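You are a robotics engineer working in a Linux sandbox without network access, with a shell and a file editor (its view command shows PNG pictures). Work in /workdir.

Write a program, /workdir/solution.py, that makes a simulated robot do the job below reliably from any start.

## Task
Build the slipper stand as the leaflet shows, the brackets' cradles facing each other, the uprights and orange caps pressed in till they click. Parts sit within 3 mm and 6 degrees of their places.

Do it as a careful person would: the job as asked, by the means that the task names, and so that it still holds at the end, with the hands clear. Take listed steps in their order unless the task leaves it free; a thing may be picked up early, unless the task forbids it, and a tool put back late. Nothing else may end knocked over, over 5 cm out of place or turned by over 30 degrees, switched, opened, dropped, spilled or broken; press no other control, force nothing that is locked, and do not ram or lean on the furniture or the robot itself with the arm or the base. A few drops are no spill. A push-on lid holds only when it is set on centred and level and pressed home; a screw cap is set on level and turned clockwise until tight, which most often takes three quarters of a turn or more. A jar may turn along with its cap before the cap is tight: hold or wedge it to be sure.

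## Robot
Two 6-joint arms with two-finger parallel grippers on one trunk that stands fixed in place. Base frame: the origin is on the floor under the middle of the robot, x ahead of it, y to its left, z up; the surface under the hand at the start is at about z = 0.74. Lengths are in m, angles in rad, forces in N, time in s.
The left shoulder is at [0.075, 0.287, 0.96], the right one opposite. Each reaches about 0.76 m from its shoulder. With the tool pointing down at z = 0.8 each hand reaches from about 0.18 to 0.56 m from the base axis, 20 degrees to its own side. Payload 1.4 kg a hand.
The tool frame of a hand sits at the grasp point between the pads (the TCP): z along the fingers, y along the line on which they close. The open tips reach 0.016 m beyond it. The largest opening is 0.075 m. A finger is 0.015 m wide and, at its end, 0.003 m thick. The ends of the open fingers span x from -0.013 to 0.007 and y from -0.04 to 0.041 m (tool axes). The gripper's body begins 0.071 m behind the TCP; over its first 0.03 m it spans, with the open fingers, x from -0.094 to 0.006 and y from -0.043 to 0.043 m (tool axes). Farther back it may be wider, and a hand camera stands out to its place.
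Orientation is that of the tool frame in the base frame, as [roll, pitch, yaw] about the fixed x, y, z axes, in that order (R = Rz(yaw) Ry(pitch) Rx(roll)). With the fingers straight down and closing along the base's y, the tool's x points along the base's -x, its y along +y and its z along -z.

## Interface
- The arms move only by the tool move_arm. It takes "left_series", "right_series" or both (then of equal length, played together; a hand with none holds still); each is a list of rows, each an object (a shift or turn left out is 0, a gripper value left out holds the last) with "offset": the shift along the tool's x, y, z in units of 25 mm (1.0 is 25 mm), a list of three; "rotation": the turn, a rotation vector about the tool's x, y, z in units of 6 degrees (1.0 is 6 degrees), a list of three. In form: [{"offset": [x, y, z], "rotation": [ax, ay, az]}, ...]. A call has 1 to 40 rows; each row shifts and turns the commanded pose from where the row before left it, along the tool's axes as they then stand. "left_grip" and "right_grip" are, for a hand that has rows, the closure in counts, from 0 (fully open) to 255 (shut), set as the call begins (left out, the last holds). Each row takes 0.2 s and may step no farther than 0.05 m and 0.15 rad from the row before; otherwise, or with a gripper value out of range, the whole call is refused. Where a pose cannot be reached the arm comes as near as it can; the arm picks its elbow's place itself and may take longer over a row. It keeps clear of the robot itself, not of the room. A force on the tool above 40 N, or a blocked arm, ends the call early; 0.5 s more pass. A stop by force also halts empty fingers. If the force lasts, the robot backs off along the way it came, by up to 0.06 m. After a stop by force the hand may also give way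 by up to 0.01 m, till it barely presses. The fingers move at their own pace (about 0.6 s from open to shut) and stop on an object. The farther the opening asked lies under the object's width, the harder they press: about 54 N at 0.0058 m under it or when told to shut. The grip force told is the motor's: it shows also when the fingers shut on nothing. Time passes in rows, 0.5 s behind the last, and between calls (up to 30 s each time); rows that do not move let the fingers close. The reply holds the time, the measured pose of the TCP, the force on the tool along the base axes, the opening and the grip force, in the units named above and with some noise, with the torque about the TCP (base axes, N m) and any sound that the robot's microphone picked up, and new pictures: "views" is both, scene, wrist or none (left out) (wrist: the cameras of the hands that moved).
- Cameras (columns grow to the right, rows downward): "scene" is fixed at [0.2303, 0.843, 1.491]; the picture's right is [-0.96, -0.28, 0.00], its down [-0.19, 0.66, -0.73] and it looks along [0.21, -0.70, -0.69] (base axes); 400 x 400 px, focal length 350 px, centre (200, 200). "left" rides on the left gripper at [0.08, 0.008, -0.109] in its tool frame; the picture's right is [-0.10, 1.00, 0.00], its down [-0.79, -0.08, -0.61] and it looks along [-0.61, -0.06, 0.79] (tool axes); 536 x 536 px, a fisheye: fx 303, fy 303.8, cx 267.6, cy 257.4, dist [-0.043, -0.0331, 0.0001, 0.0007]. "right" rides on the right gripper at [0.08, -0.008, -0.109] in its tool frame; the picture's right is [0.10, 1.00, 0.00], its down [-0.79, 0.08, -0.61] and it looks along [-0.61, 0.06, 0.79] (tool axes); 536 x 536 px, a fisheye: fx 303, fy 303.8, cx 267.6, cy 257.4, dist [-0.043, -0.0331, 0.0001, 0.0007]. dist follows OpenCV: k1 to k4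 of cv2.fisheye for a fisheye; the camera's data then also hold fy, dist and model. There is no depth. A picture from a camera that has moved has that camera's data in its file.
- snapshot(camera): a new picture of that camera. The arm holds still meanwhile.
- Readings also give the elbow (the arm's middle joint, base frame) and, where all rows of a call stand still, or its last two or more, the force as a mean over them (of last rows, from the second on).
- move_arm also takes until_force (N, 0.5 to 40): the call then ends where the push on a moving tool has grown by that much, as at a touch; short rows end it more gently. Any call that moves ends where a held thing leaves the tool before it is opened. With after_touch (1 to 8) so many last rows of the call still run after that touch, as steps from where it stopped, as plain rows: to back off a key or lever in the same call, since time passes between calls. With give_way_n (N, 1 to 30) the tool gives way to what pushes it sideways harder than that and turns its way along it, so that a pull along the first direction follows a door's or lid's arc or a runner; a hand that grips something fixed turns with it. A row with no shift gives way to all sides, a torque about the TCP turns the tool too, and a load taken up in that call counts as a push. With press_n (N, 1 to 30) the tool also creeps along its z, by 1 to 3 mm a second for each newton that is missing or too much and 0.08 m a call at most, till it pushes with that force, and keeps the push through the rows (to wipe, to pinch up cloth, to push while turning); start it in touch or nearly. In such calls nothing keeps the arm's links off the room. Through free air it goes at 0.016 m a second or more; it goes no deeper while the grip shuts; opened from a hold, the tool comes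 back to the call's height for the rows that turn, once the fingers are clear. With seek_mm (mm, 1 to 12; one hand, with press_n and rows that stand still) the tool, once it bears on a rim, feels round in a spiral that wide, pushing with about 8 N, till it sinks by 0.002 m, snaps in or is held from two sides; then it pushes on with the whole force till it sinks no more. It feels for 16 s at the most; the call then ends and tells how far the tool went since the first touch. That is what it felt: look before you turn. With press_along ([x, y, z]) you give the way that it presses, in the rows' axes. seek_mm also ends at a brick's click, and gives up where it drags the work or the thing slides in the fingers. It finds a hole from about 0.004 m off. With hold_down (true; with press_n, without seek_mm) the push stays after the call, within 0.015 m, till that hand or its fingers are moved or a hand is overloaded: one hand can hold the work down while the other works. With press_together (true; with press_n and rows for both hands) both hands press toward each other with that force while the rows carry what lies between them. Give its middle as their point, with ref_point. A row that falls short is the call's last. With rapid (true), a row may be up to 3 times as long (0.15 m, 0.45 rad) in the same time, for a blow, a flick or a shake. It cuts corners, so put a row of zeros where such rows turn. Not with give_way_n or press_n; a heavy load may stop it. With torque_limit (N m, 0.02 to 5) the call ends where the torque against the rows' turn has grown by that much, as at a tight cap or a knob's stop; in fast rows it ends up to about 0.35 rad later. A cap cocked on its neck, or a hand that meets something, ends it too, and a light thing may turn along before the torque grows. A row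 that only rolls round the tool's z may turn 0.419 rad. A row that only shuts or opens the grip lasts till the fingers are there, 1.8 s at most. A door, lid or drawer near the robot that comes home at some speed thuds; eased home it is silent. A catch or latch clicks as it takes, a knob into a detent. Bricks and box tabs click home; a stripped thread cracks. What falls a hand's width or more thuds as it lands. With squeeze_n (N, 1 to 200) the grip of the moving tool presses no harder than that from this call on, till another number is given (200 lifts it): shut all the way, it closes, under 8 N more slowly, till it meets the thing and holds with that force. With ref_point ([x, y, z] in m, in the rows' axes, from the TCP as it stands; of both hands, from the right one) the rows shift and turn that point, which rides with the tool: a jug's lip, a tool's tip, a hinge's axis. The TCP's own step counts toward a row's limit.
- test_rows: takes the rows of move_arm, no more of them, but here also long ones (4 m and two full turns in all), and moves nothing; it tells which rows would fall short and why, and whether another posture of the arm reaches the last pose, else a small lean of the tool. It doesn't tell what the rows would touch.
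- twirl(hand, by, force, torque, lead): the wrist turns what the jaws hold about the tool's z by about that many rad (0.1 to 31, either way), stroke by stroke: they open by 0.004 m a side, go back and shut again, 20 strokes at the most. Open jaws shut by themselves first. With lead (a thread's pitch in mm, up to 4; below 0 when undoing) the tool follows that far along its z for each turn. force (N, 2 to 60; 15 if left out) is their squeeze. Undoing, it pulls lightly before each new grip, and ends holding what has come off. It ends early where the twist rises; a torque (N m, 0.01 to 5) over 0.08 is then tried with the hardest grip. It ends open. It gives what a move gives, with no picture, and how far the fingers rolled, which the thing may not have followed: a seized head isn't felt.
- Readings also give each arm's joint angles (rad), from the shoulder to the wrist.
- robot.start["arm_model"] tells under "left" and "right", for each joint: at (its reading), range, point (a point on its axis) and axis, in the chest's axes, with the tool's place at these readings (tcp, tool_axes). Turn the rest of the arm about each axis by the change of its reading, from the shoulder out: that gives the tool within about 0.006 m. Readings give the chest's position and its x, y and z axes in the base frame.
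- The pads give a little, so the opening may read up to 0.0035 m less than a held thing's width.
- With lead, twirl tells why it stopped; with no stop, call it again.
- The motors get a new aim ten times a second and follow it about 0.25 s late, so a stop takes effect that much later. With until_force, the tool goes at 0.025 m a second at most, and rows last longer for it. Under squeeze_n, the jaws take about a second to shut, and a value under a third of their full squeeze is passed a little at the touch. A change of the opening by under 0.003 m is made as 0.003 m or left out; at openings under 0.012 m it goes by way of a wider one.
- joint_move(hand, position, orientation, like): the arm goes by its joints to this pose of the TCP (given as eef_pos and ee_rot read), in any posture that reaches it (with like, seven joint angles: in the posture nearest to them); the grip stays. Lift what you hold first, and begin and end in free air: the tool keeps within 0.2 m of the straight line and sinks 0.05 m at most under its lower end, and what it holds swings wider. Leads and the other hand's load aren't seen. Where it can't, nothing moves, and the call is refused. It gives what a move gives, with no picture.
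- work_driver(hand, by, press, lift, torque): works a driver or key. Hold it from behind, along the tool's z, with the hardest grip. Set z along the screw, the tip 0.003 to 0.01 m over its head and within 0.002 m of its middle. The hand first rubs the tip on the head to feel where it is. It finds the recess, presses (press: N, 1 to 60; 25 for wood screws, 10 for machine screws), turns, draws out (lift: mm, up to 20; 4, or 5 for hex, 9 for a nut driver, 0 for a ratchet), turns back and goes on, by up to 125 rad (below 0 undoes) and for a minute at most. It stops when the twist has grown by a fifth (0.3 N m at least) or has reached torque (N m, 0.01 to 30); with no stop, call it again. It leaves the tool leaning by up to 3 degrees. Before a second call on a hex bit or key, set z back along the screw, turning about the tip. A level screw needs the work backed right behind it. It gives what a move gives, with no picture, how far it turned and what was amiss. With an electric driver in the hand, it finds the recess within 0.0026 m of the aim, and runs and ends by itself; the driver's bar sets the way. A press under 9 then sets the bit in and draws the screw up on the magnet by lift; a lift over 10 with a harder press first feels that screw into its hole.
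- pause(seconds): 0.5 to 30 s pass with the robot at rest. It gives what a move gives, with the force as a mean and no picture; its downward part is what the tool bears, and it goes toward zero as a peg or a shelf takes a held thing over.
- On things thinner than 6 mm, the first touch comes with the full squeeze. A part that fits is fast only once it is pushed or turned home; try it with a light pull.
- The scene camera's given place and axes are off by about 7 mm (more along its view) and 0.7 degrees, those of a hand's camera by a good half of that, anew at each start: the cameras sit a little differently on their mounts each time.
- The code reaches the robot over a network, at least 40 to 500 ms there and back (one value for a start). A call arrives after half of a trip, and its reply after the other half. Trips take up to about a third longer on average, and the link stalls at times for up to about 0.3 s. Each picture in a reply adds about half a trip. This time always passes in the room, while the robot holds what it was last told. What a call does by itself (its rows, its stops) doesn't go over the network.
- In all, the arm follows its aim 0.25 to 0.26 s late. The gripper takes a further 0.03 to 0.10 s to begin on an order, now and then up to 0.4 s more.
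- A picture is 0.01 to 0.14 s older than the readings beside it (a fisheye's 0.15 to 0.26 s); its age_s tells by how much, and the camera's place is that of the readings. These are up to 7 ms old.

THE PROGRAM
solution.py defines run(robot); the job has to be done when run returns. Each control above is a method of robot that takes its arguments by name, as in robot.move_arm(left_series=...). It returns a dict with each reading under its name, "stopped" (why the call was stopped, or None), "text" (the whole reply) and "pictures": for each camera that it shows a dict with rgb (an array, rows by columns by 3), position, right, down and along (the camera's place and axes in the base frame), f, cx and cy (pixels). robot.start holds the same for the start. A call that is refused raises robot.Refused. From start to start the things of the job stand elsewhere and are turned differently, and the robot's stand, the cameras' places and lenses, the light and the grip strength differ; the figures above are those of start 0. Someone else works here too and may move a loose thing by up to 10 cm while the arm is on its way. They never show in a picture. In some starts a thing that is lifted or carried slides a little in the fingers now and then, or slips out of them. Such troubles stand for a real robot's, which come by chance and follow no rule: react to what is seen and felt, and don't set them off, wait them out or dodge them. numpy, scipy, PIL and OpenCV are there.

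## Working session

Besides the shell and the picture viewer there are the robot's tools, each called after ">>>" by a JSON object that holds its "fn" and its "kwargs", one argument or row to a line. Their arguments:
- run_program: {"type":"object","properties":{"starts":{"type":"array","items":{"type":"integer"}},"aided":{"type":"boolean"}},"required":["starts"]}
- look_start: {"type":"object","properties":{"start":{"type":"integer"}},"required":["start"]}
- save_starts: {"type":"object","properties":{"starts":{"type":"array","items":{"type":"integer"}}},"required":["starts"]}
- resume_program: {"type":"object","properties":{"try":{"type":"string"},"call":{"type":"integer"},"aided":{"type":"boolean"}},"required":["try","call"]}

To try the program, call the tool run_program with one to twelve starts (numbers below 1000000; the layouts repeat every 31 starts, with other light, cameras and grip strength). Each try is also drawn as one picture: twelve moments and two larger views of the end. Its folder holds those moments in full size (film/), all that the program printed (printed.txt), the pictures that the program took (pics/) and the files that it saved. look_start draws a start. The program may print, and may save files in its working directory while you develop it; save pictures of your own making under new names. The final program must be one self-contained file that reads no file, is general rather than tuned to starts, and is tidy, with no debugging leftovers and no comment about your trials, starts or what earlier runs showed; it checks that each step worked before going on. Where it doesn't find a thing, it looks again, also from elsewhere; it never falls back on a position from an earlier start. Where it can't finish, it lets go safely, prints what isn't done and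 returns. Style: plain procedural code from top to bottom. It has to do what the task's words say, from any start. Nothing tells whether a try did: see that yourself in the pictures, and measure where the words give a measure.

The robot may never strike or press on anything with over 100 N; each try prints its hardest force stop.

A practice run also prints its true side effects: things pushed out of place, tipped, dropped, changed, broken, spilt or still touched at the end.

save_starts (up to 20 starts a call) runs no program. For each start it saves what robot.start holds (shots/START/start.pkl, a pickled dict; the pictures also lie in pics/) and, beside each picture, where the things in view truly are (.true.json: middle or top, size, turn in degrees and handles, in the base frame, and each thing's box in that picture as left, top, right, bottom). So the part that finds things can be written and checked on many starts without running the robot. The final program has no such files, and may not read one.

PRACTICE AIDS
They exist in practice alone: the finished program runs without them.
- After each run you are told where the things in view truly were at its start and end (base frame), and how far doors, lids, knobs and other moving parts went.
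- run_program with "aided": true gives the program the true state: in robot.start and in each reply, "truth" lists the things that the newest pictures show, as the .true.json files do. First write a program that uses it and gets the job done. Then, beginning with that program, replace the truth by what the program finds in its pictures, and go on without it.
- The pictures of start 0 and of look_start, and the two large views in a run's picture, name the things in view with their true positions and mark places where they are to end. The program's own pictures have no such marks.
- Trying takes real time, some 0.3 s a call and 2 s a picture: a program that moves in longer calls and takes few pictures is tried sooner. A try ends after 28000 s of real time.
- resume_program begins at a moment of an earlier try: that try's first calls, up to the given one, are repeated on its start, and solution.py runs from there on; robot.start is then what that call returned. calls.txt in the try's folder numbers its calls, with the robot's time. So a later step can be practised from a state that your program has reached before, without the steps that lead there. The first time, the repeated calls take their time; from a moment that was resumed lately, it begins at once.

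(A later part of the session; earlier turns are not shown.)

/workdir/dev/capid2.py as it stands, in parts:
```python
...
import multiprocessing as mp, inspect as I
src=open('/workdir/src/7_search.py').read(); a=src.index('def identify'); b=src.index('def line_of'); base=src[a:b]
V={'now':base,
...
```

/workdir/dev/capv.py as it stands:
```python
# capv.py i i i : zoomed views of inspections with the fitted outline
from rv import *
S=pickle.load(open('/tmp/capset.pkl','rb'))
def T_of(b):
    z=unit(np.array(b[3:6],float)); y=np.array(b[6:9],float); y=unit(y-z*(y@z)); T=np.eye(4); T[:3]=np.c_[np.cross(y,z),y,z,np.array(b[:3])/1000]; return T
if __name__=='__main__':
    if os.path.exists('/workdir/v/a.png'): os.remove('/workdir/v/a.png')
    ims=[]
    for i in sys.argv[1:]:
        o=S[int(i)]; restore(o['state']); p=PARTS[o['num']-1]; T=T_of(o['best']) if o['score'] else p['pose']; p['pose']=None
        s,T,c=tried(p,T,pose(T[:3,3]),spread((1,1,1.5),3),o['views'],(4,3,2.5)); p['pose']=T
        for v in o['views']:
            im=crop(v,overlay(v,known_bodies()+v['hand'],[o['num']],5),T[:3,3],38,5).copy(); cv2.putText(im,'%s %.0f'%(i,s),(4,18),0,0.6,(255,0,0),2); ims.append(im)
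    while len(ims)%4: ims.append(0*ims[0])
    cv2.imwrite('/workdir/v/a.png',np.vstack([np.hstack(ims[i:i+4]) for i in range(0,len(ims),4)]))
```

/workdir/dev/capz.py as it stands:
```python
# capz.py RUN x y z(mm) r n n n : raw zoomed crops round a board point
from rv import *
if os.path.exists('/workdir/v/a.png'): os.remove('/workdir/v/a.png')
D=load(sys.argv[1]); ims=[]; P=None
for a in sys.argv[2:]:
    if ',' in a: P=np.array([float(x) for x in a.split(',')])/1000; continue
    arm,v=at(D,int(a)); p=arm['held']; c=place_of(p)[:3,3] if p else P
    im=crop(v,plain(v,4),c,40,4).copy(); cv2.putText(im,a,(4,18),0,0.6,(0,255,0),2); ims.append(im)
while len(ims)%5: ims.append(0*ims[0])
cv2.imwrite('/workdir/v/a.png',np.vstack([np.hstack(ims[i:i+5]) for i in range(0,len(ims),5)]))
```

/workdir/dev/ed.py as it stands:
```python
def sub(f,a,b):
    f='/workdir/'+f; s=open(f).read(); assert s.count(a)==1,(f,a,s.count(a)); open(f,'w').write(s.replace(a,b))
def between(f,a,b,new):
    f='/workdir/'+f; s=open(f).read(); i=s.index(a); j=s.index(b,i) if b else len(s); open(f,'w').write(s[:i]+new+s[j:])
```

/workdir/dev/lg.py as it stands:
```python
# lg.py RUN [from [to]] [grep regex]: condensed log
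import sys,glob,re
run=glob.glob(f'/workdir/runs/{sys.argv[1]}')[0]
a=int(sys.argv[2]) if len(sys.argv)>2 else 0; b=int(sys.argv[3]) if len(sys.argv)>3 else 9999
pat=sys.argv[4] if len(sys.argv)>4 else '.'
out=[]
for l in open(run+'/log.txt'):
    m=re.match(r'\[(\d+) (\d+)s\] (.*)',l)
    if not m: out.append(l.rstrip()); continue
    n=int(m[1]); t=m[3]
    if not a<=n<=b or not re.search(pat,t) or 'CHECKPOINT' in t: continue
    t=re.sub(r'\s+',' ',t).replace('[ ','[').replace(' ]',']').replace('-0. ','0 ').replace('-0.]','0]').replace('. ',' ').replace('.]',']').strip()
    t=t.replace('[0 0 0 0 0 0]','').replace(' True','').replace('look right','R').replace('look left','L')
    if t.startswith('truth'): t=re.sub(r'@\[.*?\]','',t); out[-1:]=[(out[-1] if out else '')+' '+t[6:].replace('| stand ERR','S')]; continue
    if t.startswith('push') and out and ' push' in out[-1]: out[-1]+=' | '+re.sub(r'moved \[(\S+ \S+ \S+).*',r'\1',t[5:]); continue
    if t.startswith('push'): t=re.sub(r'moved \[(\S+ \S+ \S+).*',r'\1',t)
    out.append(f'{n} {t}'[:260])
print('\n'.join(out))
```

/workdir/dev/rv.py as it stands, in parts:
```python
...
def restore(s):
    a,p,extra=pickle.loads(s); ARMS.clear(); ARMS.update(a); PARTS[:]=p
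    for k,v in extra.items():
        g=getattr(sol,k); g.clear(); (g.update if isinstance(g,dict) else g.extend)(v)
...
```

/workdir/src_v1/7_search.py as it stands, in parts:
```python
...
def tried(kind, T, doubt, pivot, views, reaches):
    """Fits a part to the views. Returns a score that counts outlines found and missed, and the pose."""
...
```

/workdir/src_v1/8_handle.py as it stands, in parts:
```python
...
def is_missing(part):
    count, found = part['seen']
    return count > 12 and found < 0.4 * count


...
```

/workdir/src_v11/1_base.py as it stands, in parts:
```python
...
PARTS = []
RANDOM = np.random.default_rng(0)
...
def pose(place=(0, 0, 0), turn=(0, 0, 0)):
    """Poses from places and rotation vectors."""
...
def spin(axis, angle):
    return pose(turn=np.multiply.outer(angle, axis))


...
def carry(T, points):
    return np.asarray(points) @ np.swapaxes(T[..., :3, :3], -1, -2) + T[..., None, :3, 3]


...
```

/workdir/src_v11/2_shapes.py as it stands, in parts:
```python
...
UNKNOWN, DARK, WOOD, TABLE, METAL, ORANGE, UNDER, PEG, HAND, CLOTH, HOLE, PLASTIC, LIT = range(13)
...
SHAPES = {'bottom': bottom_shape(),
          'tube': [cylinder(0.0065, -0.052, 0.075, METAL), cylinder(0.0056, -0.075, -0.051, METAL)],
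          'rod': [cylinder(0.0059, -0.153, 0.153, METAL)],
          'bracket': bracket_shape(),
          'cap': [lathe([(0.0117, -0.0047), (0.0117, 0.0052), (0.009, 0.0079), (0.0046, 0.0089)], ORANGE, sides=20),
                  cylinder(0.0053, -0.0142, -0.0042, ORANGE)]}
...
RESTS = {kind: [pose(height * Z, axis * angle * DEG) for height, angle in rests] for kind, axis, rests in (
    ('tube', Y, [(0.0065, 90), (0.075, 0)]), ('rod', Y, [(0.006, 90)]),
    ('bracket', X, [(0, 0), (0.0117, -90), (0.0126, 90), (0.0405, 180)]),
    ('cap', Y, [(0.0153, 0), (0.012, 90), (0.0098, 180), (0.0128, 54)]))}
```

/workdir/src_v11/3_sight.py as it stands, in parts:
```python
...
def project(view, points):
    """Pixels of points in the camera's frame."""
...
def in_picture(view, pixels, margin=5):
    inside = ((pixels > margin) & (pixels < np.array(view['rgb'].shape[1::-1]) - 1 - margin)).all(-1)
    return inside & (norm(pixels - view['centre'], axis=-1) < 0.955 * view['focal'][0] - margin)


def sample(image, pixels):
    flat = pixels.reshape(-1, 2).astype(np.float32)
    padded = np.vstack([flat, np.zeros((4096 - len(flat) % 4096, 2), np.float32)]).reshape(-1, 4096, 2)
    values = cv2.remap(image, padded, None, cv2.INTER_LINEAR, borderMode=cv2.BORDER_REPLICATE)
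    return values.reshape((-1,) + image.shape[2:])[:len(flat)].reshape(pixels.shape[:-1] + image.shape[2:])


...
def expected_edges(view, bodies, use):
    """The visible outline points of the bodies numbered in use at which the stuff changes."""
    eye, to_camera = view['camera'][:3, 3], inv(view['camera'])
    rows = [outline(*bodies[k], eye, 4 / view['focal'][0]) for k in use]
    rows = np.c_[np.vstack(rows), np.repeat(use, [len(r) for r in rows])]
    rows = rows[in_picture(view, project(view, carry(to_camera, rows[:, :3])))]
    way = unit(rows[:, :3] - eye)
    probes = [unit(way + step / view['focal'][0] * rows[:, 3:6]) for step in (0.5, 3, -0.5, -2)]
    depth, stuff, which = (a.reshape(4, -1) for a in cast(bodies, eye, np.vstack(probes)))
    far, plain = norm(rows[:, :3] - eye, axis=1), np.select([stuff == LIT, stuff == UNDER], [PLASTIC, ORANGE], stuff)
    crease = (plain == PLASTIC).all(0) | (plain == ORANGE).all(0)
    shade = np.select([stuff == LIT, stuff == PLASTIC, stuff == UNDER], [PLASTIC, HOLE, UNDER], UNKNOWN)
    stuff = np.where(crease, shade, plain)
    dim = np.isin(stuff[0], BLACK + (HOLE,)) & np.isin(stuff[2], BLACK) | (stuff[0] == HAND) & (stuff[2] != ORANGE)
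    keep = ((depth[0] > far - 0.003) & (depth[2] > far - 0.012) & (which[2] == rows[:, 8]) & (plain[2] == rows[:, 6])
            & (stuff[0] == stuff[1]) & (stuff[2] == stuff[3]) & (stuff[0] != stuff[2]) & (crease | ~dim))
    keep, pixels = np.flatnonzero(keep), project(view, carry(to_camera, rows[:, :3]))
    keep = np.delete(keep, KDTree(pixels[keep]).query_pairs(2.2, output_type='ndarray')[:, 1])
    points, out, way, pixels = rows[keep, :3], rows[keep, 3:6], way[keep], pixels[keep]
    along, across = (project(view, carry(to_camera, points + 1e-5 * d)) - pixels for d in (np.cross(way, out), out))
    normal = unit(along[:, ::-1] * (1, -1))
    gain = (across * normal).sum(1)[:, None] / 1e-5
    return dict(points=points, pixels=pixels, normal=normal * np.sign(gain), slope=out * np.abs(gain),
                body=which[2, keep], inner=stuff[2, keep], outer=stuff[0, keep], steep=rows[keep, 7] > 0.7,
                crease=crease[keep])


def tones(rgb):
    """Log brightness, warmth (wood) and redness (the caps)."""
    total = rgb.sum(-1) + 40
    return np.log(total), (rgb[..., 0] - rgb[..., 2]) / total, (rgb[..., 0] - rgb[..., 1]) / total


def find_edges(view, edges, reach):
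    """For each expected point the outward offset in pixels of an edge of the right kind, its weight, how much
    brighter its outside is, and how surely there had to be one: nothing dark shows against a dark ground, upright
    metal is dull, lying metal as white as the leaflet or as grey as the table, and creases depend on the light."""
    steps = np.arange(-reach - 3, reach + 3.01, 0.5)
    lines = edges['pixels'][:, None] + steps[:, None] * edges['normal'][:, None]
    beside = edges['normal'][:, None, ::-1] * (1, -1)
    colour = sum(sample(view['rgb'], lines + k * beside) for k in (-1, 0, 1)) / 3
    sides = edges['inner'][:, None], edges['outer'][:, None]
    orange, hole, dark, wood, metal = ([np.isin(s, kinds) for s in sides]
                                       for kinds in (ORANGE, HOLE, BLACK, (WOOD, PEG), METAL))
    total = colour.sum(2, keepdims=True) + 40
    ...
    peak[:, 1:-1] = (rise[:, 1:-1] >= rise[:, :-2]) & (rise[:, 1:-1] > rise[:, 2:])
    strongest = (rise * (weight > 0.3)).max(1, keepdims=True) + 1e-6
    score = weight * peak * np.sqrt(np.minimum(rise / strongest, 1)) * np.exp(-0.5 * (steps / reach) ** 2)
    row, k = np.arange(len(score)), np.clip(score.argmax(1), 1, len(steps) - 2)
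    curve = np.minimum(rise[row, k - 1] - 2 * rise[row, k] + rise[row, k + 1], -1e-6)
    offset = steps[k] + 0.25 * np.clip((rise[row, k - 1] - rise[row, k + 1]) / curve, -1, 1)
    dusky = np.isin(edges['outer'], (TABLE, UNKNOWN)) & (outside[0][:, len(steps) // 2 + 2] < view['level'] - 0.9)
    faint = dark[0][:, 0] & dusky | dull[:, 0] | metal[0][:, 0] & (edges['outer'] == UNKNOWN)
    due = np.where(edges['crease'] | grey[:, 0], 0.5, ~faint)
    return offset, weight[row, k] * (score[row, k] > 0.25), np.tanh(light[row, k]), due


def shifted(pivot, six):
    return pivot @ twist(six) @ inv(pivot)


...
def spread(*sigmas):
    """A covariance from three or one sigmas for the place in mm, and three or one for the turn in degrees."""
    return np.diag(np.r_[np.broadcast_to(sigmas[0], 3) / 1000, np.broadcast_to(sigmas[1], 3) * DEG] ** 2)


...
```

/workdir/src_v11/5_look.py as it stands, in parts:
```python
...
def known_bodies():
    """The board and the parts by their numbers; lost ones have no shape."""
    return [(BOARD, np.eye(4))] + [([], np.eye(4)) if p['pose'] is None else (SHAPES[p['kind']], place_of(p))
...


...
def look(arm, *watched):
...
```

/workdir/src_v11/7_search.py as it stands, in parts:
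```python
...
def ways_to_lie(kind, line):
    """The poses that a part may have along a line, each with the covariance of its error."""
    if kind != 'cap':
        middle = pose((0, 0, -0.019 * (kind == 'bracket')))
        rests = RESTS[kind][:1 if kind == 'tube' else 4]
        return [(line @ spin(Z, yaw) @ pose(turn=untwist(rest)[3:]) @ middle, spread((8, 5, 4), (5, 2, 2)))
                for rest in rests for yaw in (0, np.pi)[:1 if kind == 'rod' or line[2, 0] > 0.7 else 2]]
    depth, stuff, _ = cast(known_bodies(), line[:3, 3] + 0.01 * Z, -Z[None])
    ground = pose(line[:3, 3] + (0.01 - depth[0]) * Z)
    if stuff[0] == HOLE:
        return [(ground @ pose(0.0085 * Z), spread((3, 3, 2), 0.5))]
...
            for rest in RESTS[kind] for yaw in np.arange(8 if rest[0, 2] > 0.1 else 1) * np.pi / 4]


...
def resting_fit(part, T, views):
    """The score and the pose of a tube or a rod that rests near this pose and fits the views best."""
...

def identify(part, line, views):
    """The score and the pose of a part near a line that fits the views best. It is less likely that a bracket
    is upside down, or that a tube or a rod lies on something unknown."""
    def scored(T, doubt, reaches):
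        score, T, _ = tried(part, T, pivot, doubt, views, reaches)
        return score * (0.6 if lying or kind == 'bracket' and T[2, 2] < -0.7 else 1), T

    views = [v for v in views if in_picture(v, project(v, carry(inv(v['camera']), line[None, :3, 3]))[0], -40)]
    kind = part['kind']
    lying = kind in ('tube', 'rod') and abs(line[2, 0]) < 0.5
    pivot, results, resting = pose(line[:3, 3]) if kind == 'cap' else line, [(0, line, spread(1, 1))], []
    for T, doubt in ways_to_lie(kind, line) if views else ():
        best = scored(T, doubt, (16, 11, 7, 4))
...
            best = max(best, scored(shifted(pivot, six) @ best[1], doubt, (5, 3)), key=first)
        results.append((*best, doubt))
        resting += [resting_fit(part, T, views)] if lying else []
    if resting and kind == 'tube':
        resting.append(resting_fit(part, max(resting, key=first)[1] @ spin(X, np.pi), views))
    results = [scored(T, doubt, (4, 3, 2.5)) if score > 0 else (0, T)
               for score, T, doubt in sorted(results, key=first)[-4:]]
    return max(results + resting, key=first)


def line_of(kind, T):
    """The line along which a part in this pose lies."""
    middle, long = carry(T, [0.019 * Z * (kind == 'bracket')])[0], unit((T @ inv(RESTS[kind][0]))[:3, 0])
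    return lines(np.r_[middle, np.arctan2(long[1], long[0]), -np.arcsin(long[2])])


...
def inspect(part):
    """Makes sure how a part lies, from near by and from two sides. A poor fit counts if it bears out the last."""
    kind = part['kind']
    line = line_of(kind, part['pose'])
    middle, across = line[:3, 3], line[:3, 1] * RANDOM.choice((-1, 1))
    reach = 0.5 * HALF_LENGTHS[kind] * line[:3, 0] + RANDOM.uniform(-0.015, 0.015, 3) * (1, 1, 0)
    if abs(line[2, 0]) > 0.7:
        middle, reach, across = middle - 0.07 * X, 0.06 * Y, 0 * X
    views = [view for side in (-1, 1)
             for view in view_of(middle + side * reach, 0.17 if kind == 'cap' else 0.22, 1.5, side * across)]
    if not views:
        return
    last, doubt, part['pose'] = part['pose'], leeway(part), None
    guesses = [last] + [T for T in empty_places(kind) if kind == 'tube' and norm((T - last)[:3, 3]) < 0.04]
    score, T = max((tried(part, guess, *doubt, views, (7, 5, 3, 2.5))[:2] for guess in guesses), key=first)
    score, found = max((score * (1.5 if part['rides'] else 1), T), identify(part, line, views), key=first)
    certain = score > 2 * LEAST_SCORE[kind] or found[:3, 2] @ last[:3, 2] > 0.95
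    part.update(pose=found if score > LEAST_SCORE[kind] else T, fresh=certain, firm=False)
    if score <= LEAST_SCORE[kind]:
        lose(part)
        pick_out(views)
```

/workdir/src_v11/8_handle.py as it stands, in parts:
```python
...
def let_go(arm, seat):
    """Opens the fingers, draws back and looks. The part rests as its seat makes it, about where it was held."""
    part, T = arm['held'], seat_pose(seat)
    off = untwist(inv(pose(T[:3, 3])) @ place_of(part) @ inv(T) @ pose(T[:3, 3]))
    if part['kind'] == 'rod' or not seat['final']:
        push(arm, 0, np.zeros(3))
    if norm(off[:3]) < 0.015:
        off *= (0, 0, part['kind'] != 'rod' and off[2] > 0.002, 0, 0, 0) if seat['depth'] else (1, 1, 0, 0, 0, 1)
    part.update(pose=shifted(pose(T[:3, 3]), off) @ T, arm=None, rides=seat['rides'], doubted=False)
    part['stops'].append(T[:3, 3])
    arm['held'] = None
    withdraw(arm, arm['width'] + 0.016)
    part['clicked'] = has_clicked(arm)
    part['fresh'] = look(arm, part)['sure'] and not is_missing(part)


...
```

View /workdir/v/a.png

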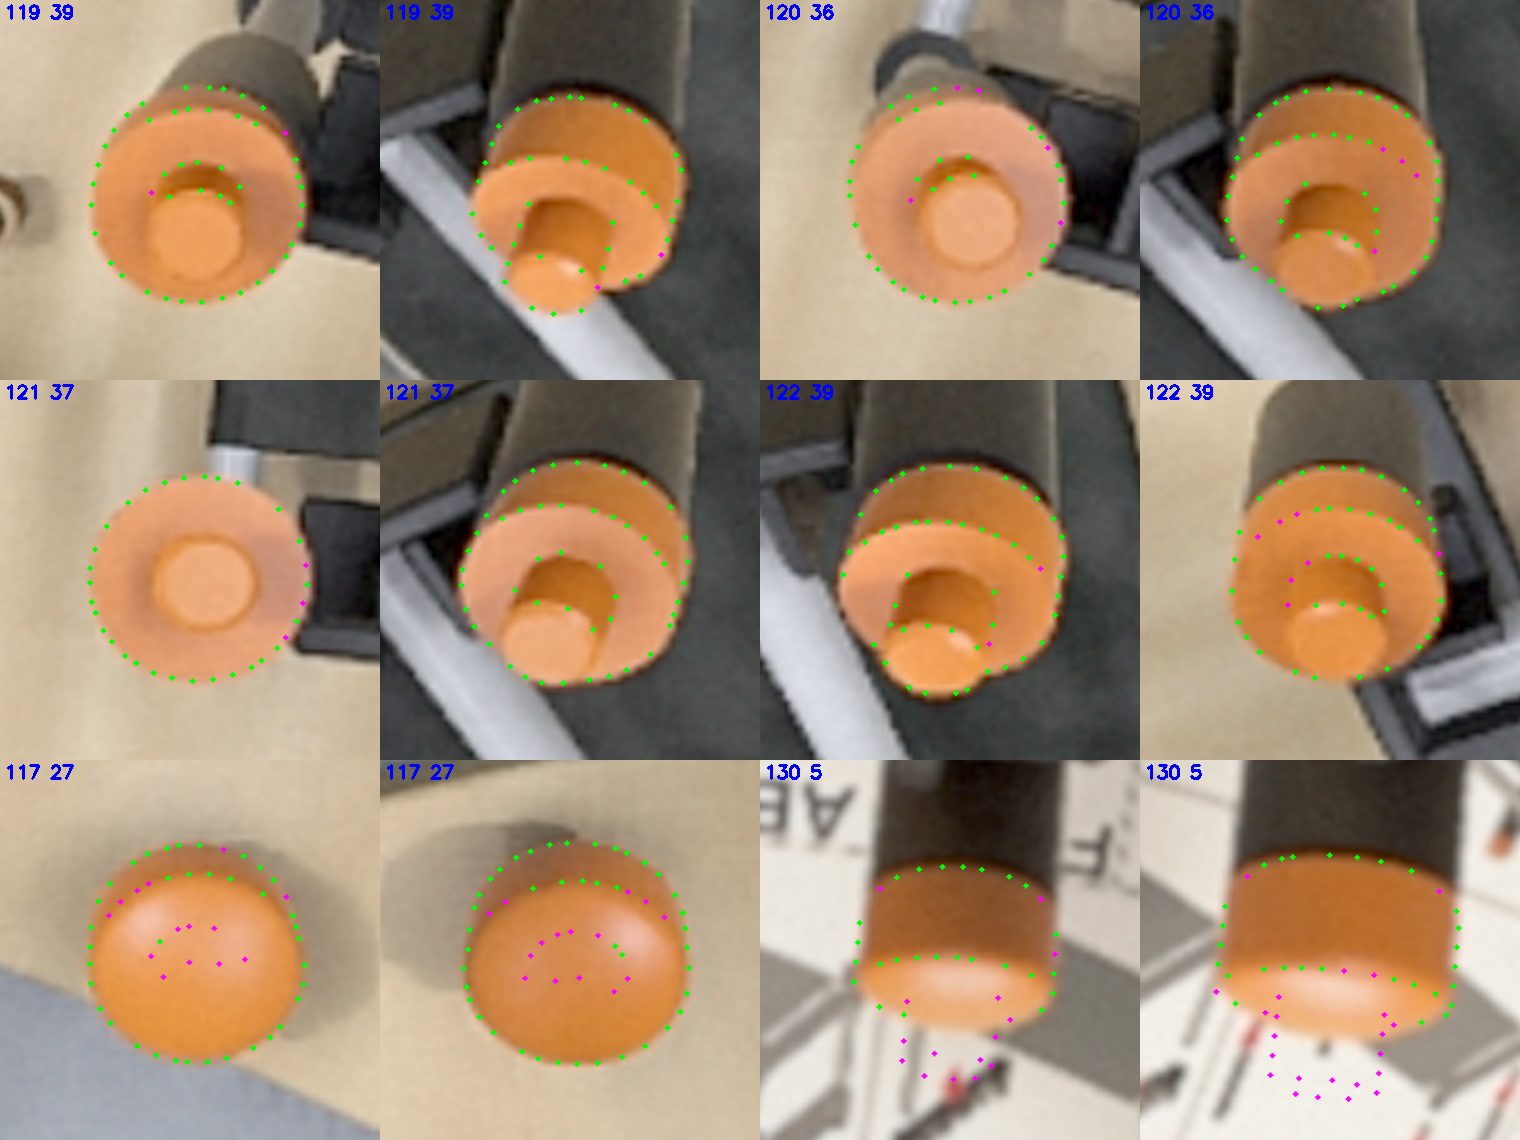

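```bash
cd /workdir/dev && python - <<'E'
from ed import sub, between
sub('src/7_search.py',"""    if stuff[0] == HOLE:
        return [(ground @ pose(0.0085 * Z), spread((3, 3, 2), 0.5))]
    return [(ground @ spin(Z, yaw) @ rest, spread((3, 3, 1.5), (0.5, 0.5, 15 * rest[0, 2] + 0.01)))
            for rest in RESTS[kind] for yaw in np.arange(8 if rest[0, 2] > 0.1 else 1) * np.pi / 4]
""","""    rests, tilt = ([pose(0.0075 * Z)] + RESTS[kind][1:], 10) if stuff[0] == HOLE else (RESTS[kind], 0.5)
    return [(ground @ spin(Z, yaw) @ rest, spread((3, 3, 1.5), [tilt if rest[2, 2] < 0.9 else 0.5] * 2 + [15]))
            for rest in rests for yaw in np.arange(8 if rest[0, 2] > 0.1 else 1) * np.pi / 4]
""")
between('src/7_search.py','def identify','def line_of','''def identify(part, line, views):
    """The score and the pose of a part near a line that fits the views best. It is less likely that a part
    is upside down, that a tube or a rod lies on something unknown, or that a cap is off the height of its rest."""
    def scored(T, start, doubt, reaches):
        score, T, _ = tried(part, T, pivot, doubt, views, reaches)
        if kind == 'cap':
            return score * (0.75 if T[2, 2] < -0.7 else 1) - ((T - start)[2, 3] / 0.0015) ** 2, T
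        return score * (0.6 if lying or T[2, 2] < -0.7 else 1), T

    views = [v for v in views if in_picture(v, project(v, carry(inv(v['camera']), line[None, :3, 3]))[0], -40)]
    kind = part['kind']
    lying = kind in ('tube', 'rod') and abs(line[2, 0]) < 0.5
    pivot, results, resting = pose(line[:3, 3]) if kind == 'cap' else line, [(0, line, None, None)], []
    for start, doubt in ways_to_lie(kind, line) if views else ():
        best = scored(start, start, doubt, (16, 11, 7, 4))
        for six in RANDOM.multivariate_normal(np.zeros(6), 0.5 * doubt, 1 if kind == 'cap' else 5):
            best = max(best, scored(shifted(pivot, six) @ best[1], start, doubt, (5, 3)), key=first)
        results.append((*best, start, doubt))
        resting += [resting_fit(part, start, views)] if lying else []
    if resting and kind == 'tube':
        resting.append(resting_fit(part, max(resting, key=first)[1] @ spin(X, np.pi), views))
    results = [scored(T, start, doubt, (4, 3, 2.5)) if score > 0 else (0, T)
               for score, T, start, doubt in sorted(results, key=first)[-4:]]
    return max(results + resting, key=first)


''')
sub('src/7_search.py',"""    score, found = max((score * (1.5 if part['rides'] else 1), T), identify(part, line, views), key=first)
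""","""    trust = 0.5 if kind == 'cap' else 1.5 if part['rides'] else 1
    score, found = max((trust * score, T), identify(part, line, views), key=first)
""")
sub('src/3_sight.py',"crease=crease[keep])","faint=crease[keep] & (rows[keep, 6] == PLASTIC))")
sub('src/3_sight.py',"edges['crease'] | grey","edges['faint'] | grey")
sub('src/3_sight.py',"and creases depend on the light.","and black creases need light.")
sub('src/8_handle.py',"""    part['fresh'] = look(arm, part)['sure'] and not is_missing(part)
""","""    part['fresh'] = look(arm, part)['sure'] and not is_missing(part) and (part['kind'] != 'cap' or seat['final'])
""")
E
sed -i "s/faint=crease\[keep\]/black_crease=crease[keep]/; s/edges\['faint'\] | grey/edges['black_crease'] | grey/" ../src/3_sight.py
./mk.sh dev/dbg.py dev/log.py dev/y1.py; awk 'length>120' ../src/*.py; cat > capid4.py <<'E'
from capv import *
import multiprocessing as mp
UP={60:(0,-1,0),117:(0,0,1),119:(-.1,0,-1),120:(-.1,0,-1),121:(-.1,0,-1),122:(-.1,0,-1)}
def one(a):
    i,seed=a; o=S[i]; restore(o['state']); p=PARTS[o['num']-1]; T0=p['pose']; p['pose']=None; t=time.process_time()
    if o['score']: T0=T_of(o['best'])
    up=np.array(UP.get(i,T0[:3,2])); T0=T0.copy(); T0[:2,3]+=np.random.default_rng(i+200*seed).normal(0,0.002,2)
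    s,T=identify(p,line_of('cap',T0),o['views'])
    return i,s,up@T[:3,2]>0.95,time.process_time()-t,T[2,2]
with mp.Pool(2) as P: r=np.array(P.map(one,[(i,k) for i,o in enumerate(S) if o['score']>0 for k in range(2)]))
print('n',len(r),'cpu %.2f'%r[:,3].mean(),'score pct',np.percentile(r[:,1],(5,25,50,75)))
print('wrong',[(int(x[0]),round(x[1])) for x in r if x[1]>6 and not x[2]]); print('low',[(int(x[0]),round(x[1])) for x in r if x[1]<=12])
print('sleeve',[(int(x[0]),round(x[1]),round(float(x[4]),1)) for x in r if x[0] in (119,120,121,122,108,109,130,48,80,132,117)])
E
OMP_NUM_THREADS=1 python capid4.py
```

```text
2057 solution.py
n 254 cpu 0.76 score pct [15.5 22.2 25.8 27.4]
wrong []
low [(29, 9), (29, 9), (78, 0), (78, 0)]
sleeve [(48, 19, 1.0), (48, 19, 1.0), (80, 25, 1.0), (80, 25, 1.0), (108, 17, 1.0), (108, 18, 1.0), (109, 19, 1.0), (109, 19, 1.0), (117, 25, 1.0), (117, 26, 1.0), (119, 29, -1.0), (119, 29, -1.0), (120, 25, -1.0), (120, 25, -1.0), (121, 28, -1.0), (121, 28, -1.0), (122, 27, -1.0), (122, 26, -1.0), (130, 19, 1.0), (130, 18, 1.0), (132, 23, 1.0), (132, 23, 1.0)]
```

```bash
cd /workdir/dev && python lg.py 025_start1020 640 712 'INSPECT|LOST|PICK|PLAN|SEARCH|PUT|MOVED|look' | cut -c1-200; python capz.py 025_start1020 113,-347,10 645 647 649 651 653 656 664 666 668 670
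```

```text
640 PUT
643 R 0.88 jump [-0.1 0 -0.9] stand [0.2 0.1 0] | cap12 19/21 [0.3 0 0 0 0 0]
643 MOVED cap12 clicked fresh
643 PLAN cap15 right cost 24.4 grasp [4 -7 -9 -26 -45 -56] to [-68 -382 12 -87 -25 -22] cpu 5
645 R 0.86 jump [-0.6 0.4 -0.8] stand [0 0 0]
647 R 0.80 jump [-0.6 0.3 -0.4] stand [-0.2 -0.2 -0.1]
647 LOST cap15
647 PICK_OUT 2 cpu 1 cap15 None;
647 INSPECT cap15 [([-64, -152, 201, 0, 0, 10, 0, 10, 0], 0)]
649 R 0.78 jump [-0.2 0 -0.7] stand [0.2 -0.3 0]
651 R 0.79 jump [-0.4 0.6 -0.3] stand [0 0 0]
651 PICK_OUT 2 cpu 2 cap15 [110, -404, 13, -7, 4, 6, -5, -9, 0];
651 SEARCH
651 PLAN cap15 right cost 10.7 grasp [-5 0 12 174 0 47] to [-64 -152 201 0 0 -49] final cpu 0
653 R 0.80 jump [-0.1 0.7 -0.6] stand [0 0 0]
656 R 0.76 jump [-0.3 0.4 -0.4] stand [0 0 0]
656 LOST cap15
656 PICK_OUT 2 cpu 2 cap15 None;
656 INSPECT cap15 [([-64, -152, 201, 0, 0, 10, 0, 10, 0], 0)]
658 R 0.81 jump [-0.1 0 -0.5] stand [0 0.1 0]
660 R 0.76 jump [-0.2 0.5 -0.8] stand [0 0 0]
660 PICK_OUT 2 cpu 2 cap15 None;
662 R 0.77 jump [-0.3 -0.2 -0.1] stand [0 0 0]
662 PICK_OUT 3 cpu 2 cap15 [113, -346, 8, 0, 0, -10, 0, 10, 0];
662 SEARCH
662 PLAN cap15 right cost 24.3 grasp [4 -7 -9 -26 -45 -56] to [-68 -382 12 -87 -25 -22] cpu 5
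664 R 0.83 jump [-0.5 0.8 -0.8] stand [-0.1 -0.1 0]
666 R 0.90 jump [-0.7 -0.2 -0.9] stand [0 0 0]
666 INSPECT cap15 [([113, -347, 10, -7, -8, 0, 8, -7, 0], 6.1), ([115, -345, 11, 0, -8, 6, 10, 0, 0], -0.4)]
666 PLAN cap15 right cost 12.8 grasp [-8 0 10 163 0 76] to [-64 -152 201 0 0 -49] final cpu 0
668 R 0.74 jump [0.2 -0.2 -0.6] stand [0 0 0]
670 R 0.81 jump [0 -0.2 0] stand [0 0 0]
670 LOST cap15
670 PICK_OUT 2 cpu 1 cap15 [-126, -225, 18, 0, 0, 10, 0, 10, 0];
670 INSPECT cap15 [([-64, -152, 201, 0, 0, 10, 0, 10, 0], 0)]
670 PLAN cap15 right cost 8.6 grasp [-3 -2 13 -55 151 10] to [-64 -152 201 0 0 -29] final cpu 0
672 R 0.70 jump [2.2 -0.4 -0.7] stand [0.1 0.1 0]
674 R 0.84 jump [0.7 0.3 0.5] stand [0 -0.1 0]
674 INSPECT cap15 [([-125, -225, 20, 0, 0, 10, 0, 10, 0], 24.4)]
674 PLAN cap15 right cost 8.5 grasp [-3 -2 13 -55 151 10] to [-64 -152 201 0 0 -29] final cpu 0
676 R 0.74 jump [0.7 0.1 0.8] stand [0 0.1 0] | cap15 27/27 [0 0.2 0 0 0 0]
678 R 0.70 jump [0.3 0.1 0.3] stand [0 0 0] | cap15 32/32 [-0.4 -0.2 0 0 0 -0.1]
683 R 0.79 jump [0.4 0 0.3] stand [-0.1 0.1 0] | cap15 26/26 [0.4 0.1 0 0 0 0]
684 PICK w 0.0215
685 R 0.74 jump [0.3 0.1 0.1] stand [0.1 -0.1 0] | cap15 24/24 [-0.1 -0.1 -0.2 0 0 0]
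687 R 0.86 jump [0 -0.2 0.5] stand [0.1 0 0] | cap15 15/21 [0 0.1 0 0 0 0]
689 R 0.85 jump [0.1 0.3 0.1] stand [0 -0.1 0] | cap15 16/19 [0 -0.1 -0.1 0 0 0]
700 PUT
703 R 0.88 jump [0.2 -0.4 0.3] stand [0.1 0 0] | cap15 17/18 [-0.1 0.6 0.1 0 0 0]
703 MOVED cap15 clicked fresh
705 R 0.92 jump [0.1 -0.7 -0.1] stand [0.1 0.2 0]
709 L 0.91 jump [0.9 -0.8 1] stand [-0.2 0.1 0]
```

View /workdir/v/a.png

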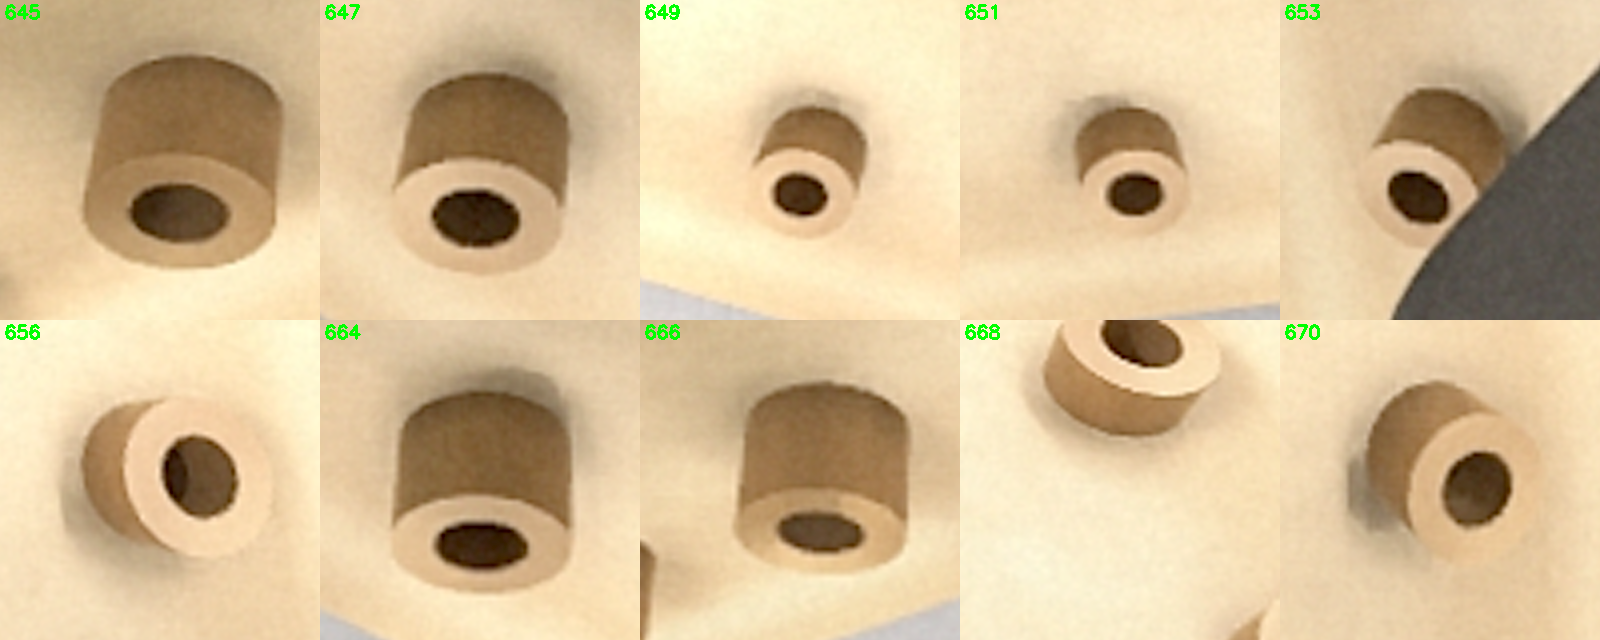

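```bash
cd /workdir/dev && python - <<'E'
from capv import *
def reds(o,T):
    p=PARTS[o['num']-1]; p['pose']=None
    s,T,c=tried(p,T,pose(T[:3,3]),spread((1,1,1.5),3),o['views'],(4,3,2.5)); b=known_bodies(); b[o['num']]=SHAPES['cap'],T; out=[]
    for v in o['views']:
        E=expected_edges(v,b+v['hand'],[o['num']]); off,w,*_=find_edges(v,E,3); k=(E['inner']==ORANGE)&(w>0)&(np.abs(off)<1)
        P=E['pixels']+off[:,None]*E['normal']
        out+=list((tones(sample(v['rgb'],P-2.5*E['normal']))[2]-tones(sample(v['rgb'],P+2.5*E['normal']))[2])[k])
    return np.array(out)
by={}
for i,o in enumerate(S):
    restore(o['state'])
    if o['score']>0 and i!=78: by.setdefault(o['run'],[]).extend(reds(o,T_of(o['best'])))
    elif i in (76,77,78,79): print('holder',i,np.percentile(reds(o,PARTS[o['num']-1]['pose'] if i!=78 else T_of(o['best'])),(10,50,90))*100)
for k,v in by.items(): print(k,np.percentile(v,(2,5,10,25,50))*100)
E
```

```text
holder 76 [4.9 6.3 8.5]
holder 77 [ 6.9  7.3 12.8]
holder 78 [6.  7.  8.4]
holder 79 [6.2 6.5 7.3]
024_start1 [10.2 12.7 14.  15.7 17.2]
024_start13 [ 8.4 11.9 13.  14.9 17.2]
024_start28 [10.8 12.7 14.6 16.8 18.9]
024_start8 [ 9.6 12.6 13.5 15.9 18.5]
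025_start1020 [14.1 14.6 15.4 17.1 19. ]
025_start1023 [12.5 13.7 14.8 16.2 18.3]
025_start1024 [10.9 14.1 14.8 17.6 19.2]
025_start1025 [15.4 16.1 16.8 18.7 20.3]
025_start1026 [11.9 13.2 15.8 18.2 19.9]
025_start1027 [12.4 14.3 15.5 17.3 19.1]
025_start1028 [13.9 14.9 15.6 17.6 18.9]
025_start1029 [14.7 15.3 15.7 17.3 18.8]
025_start1030 [11.7 13.3 14.2 16.2 19. ]
025_start1031 [12.3 13.3 14.6 16.6 18. ]
025_start1045 [10.5 10.9 11.4 13.2 15.4]
025_start1053 [11.8 12.5 13.7 15.8 17. ]
```

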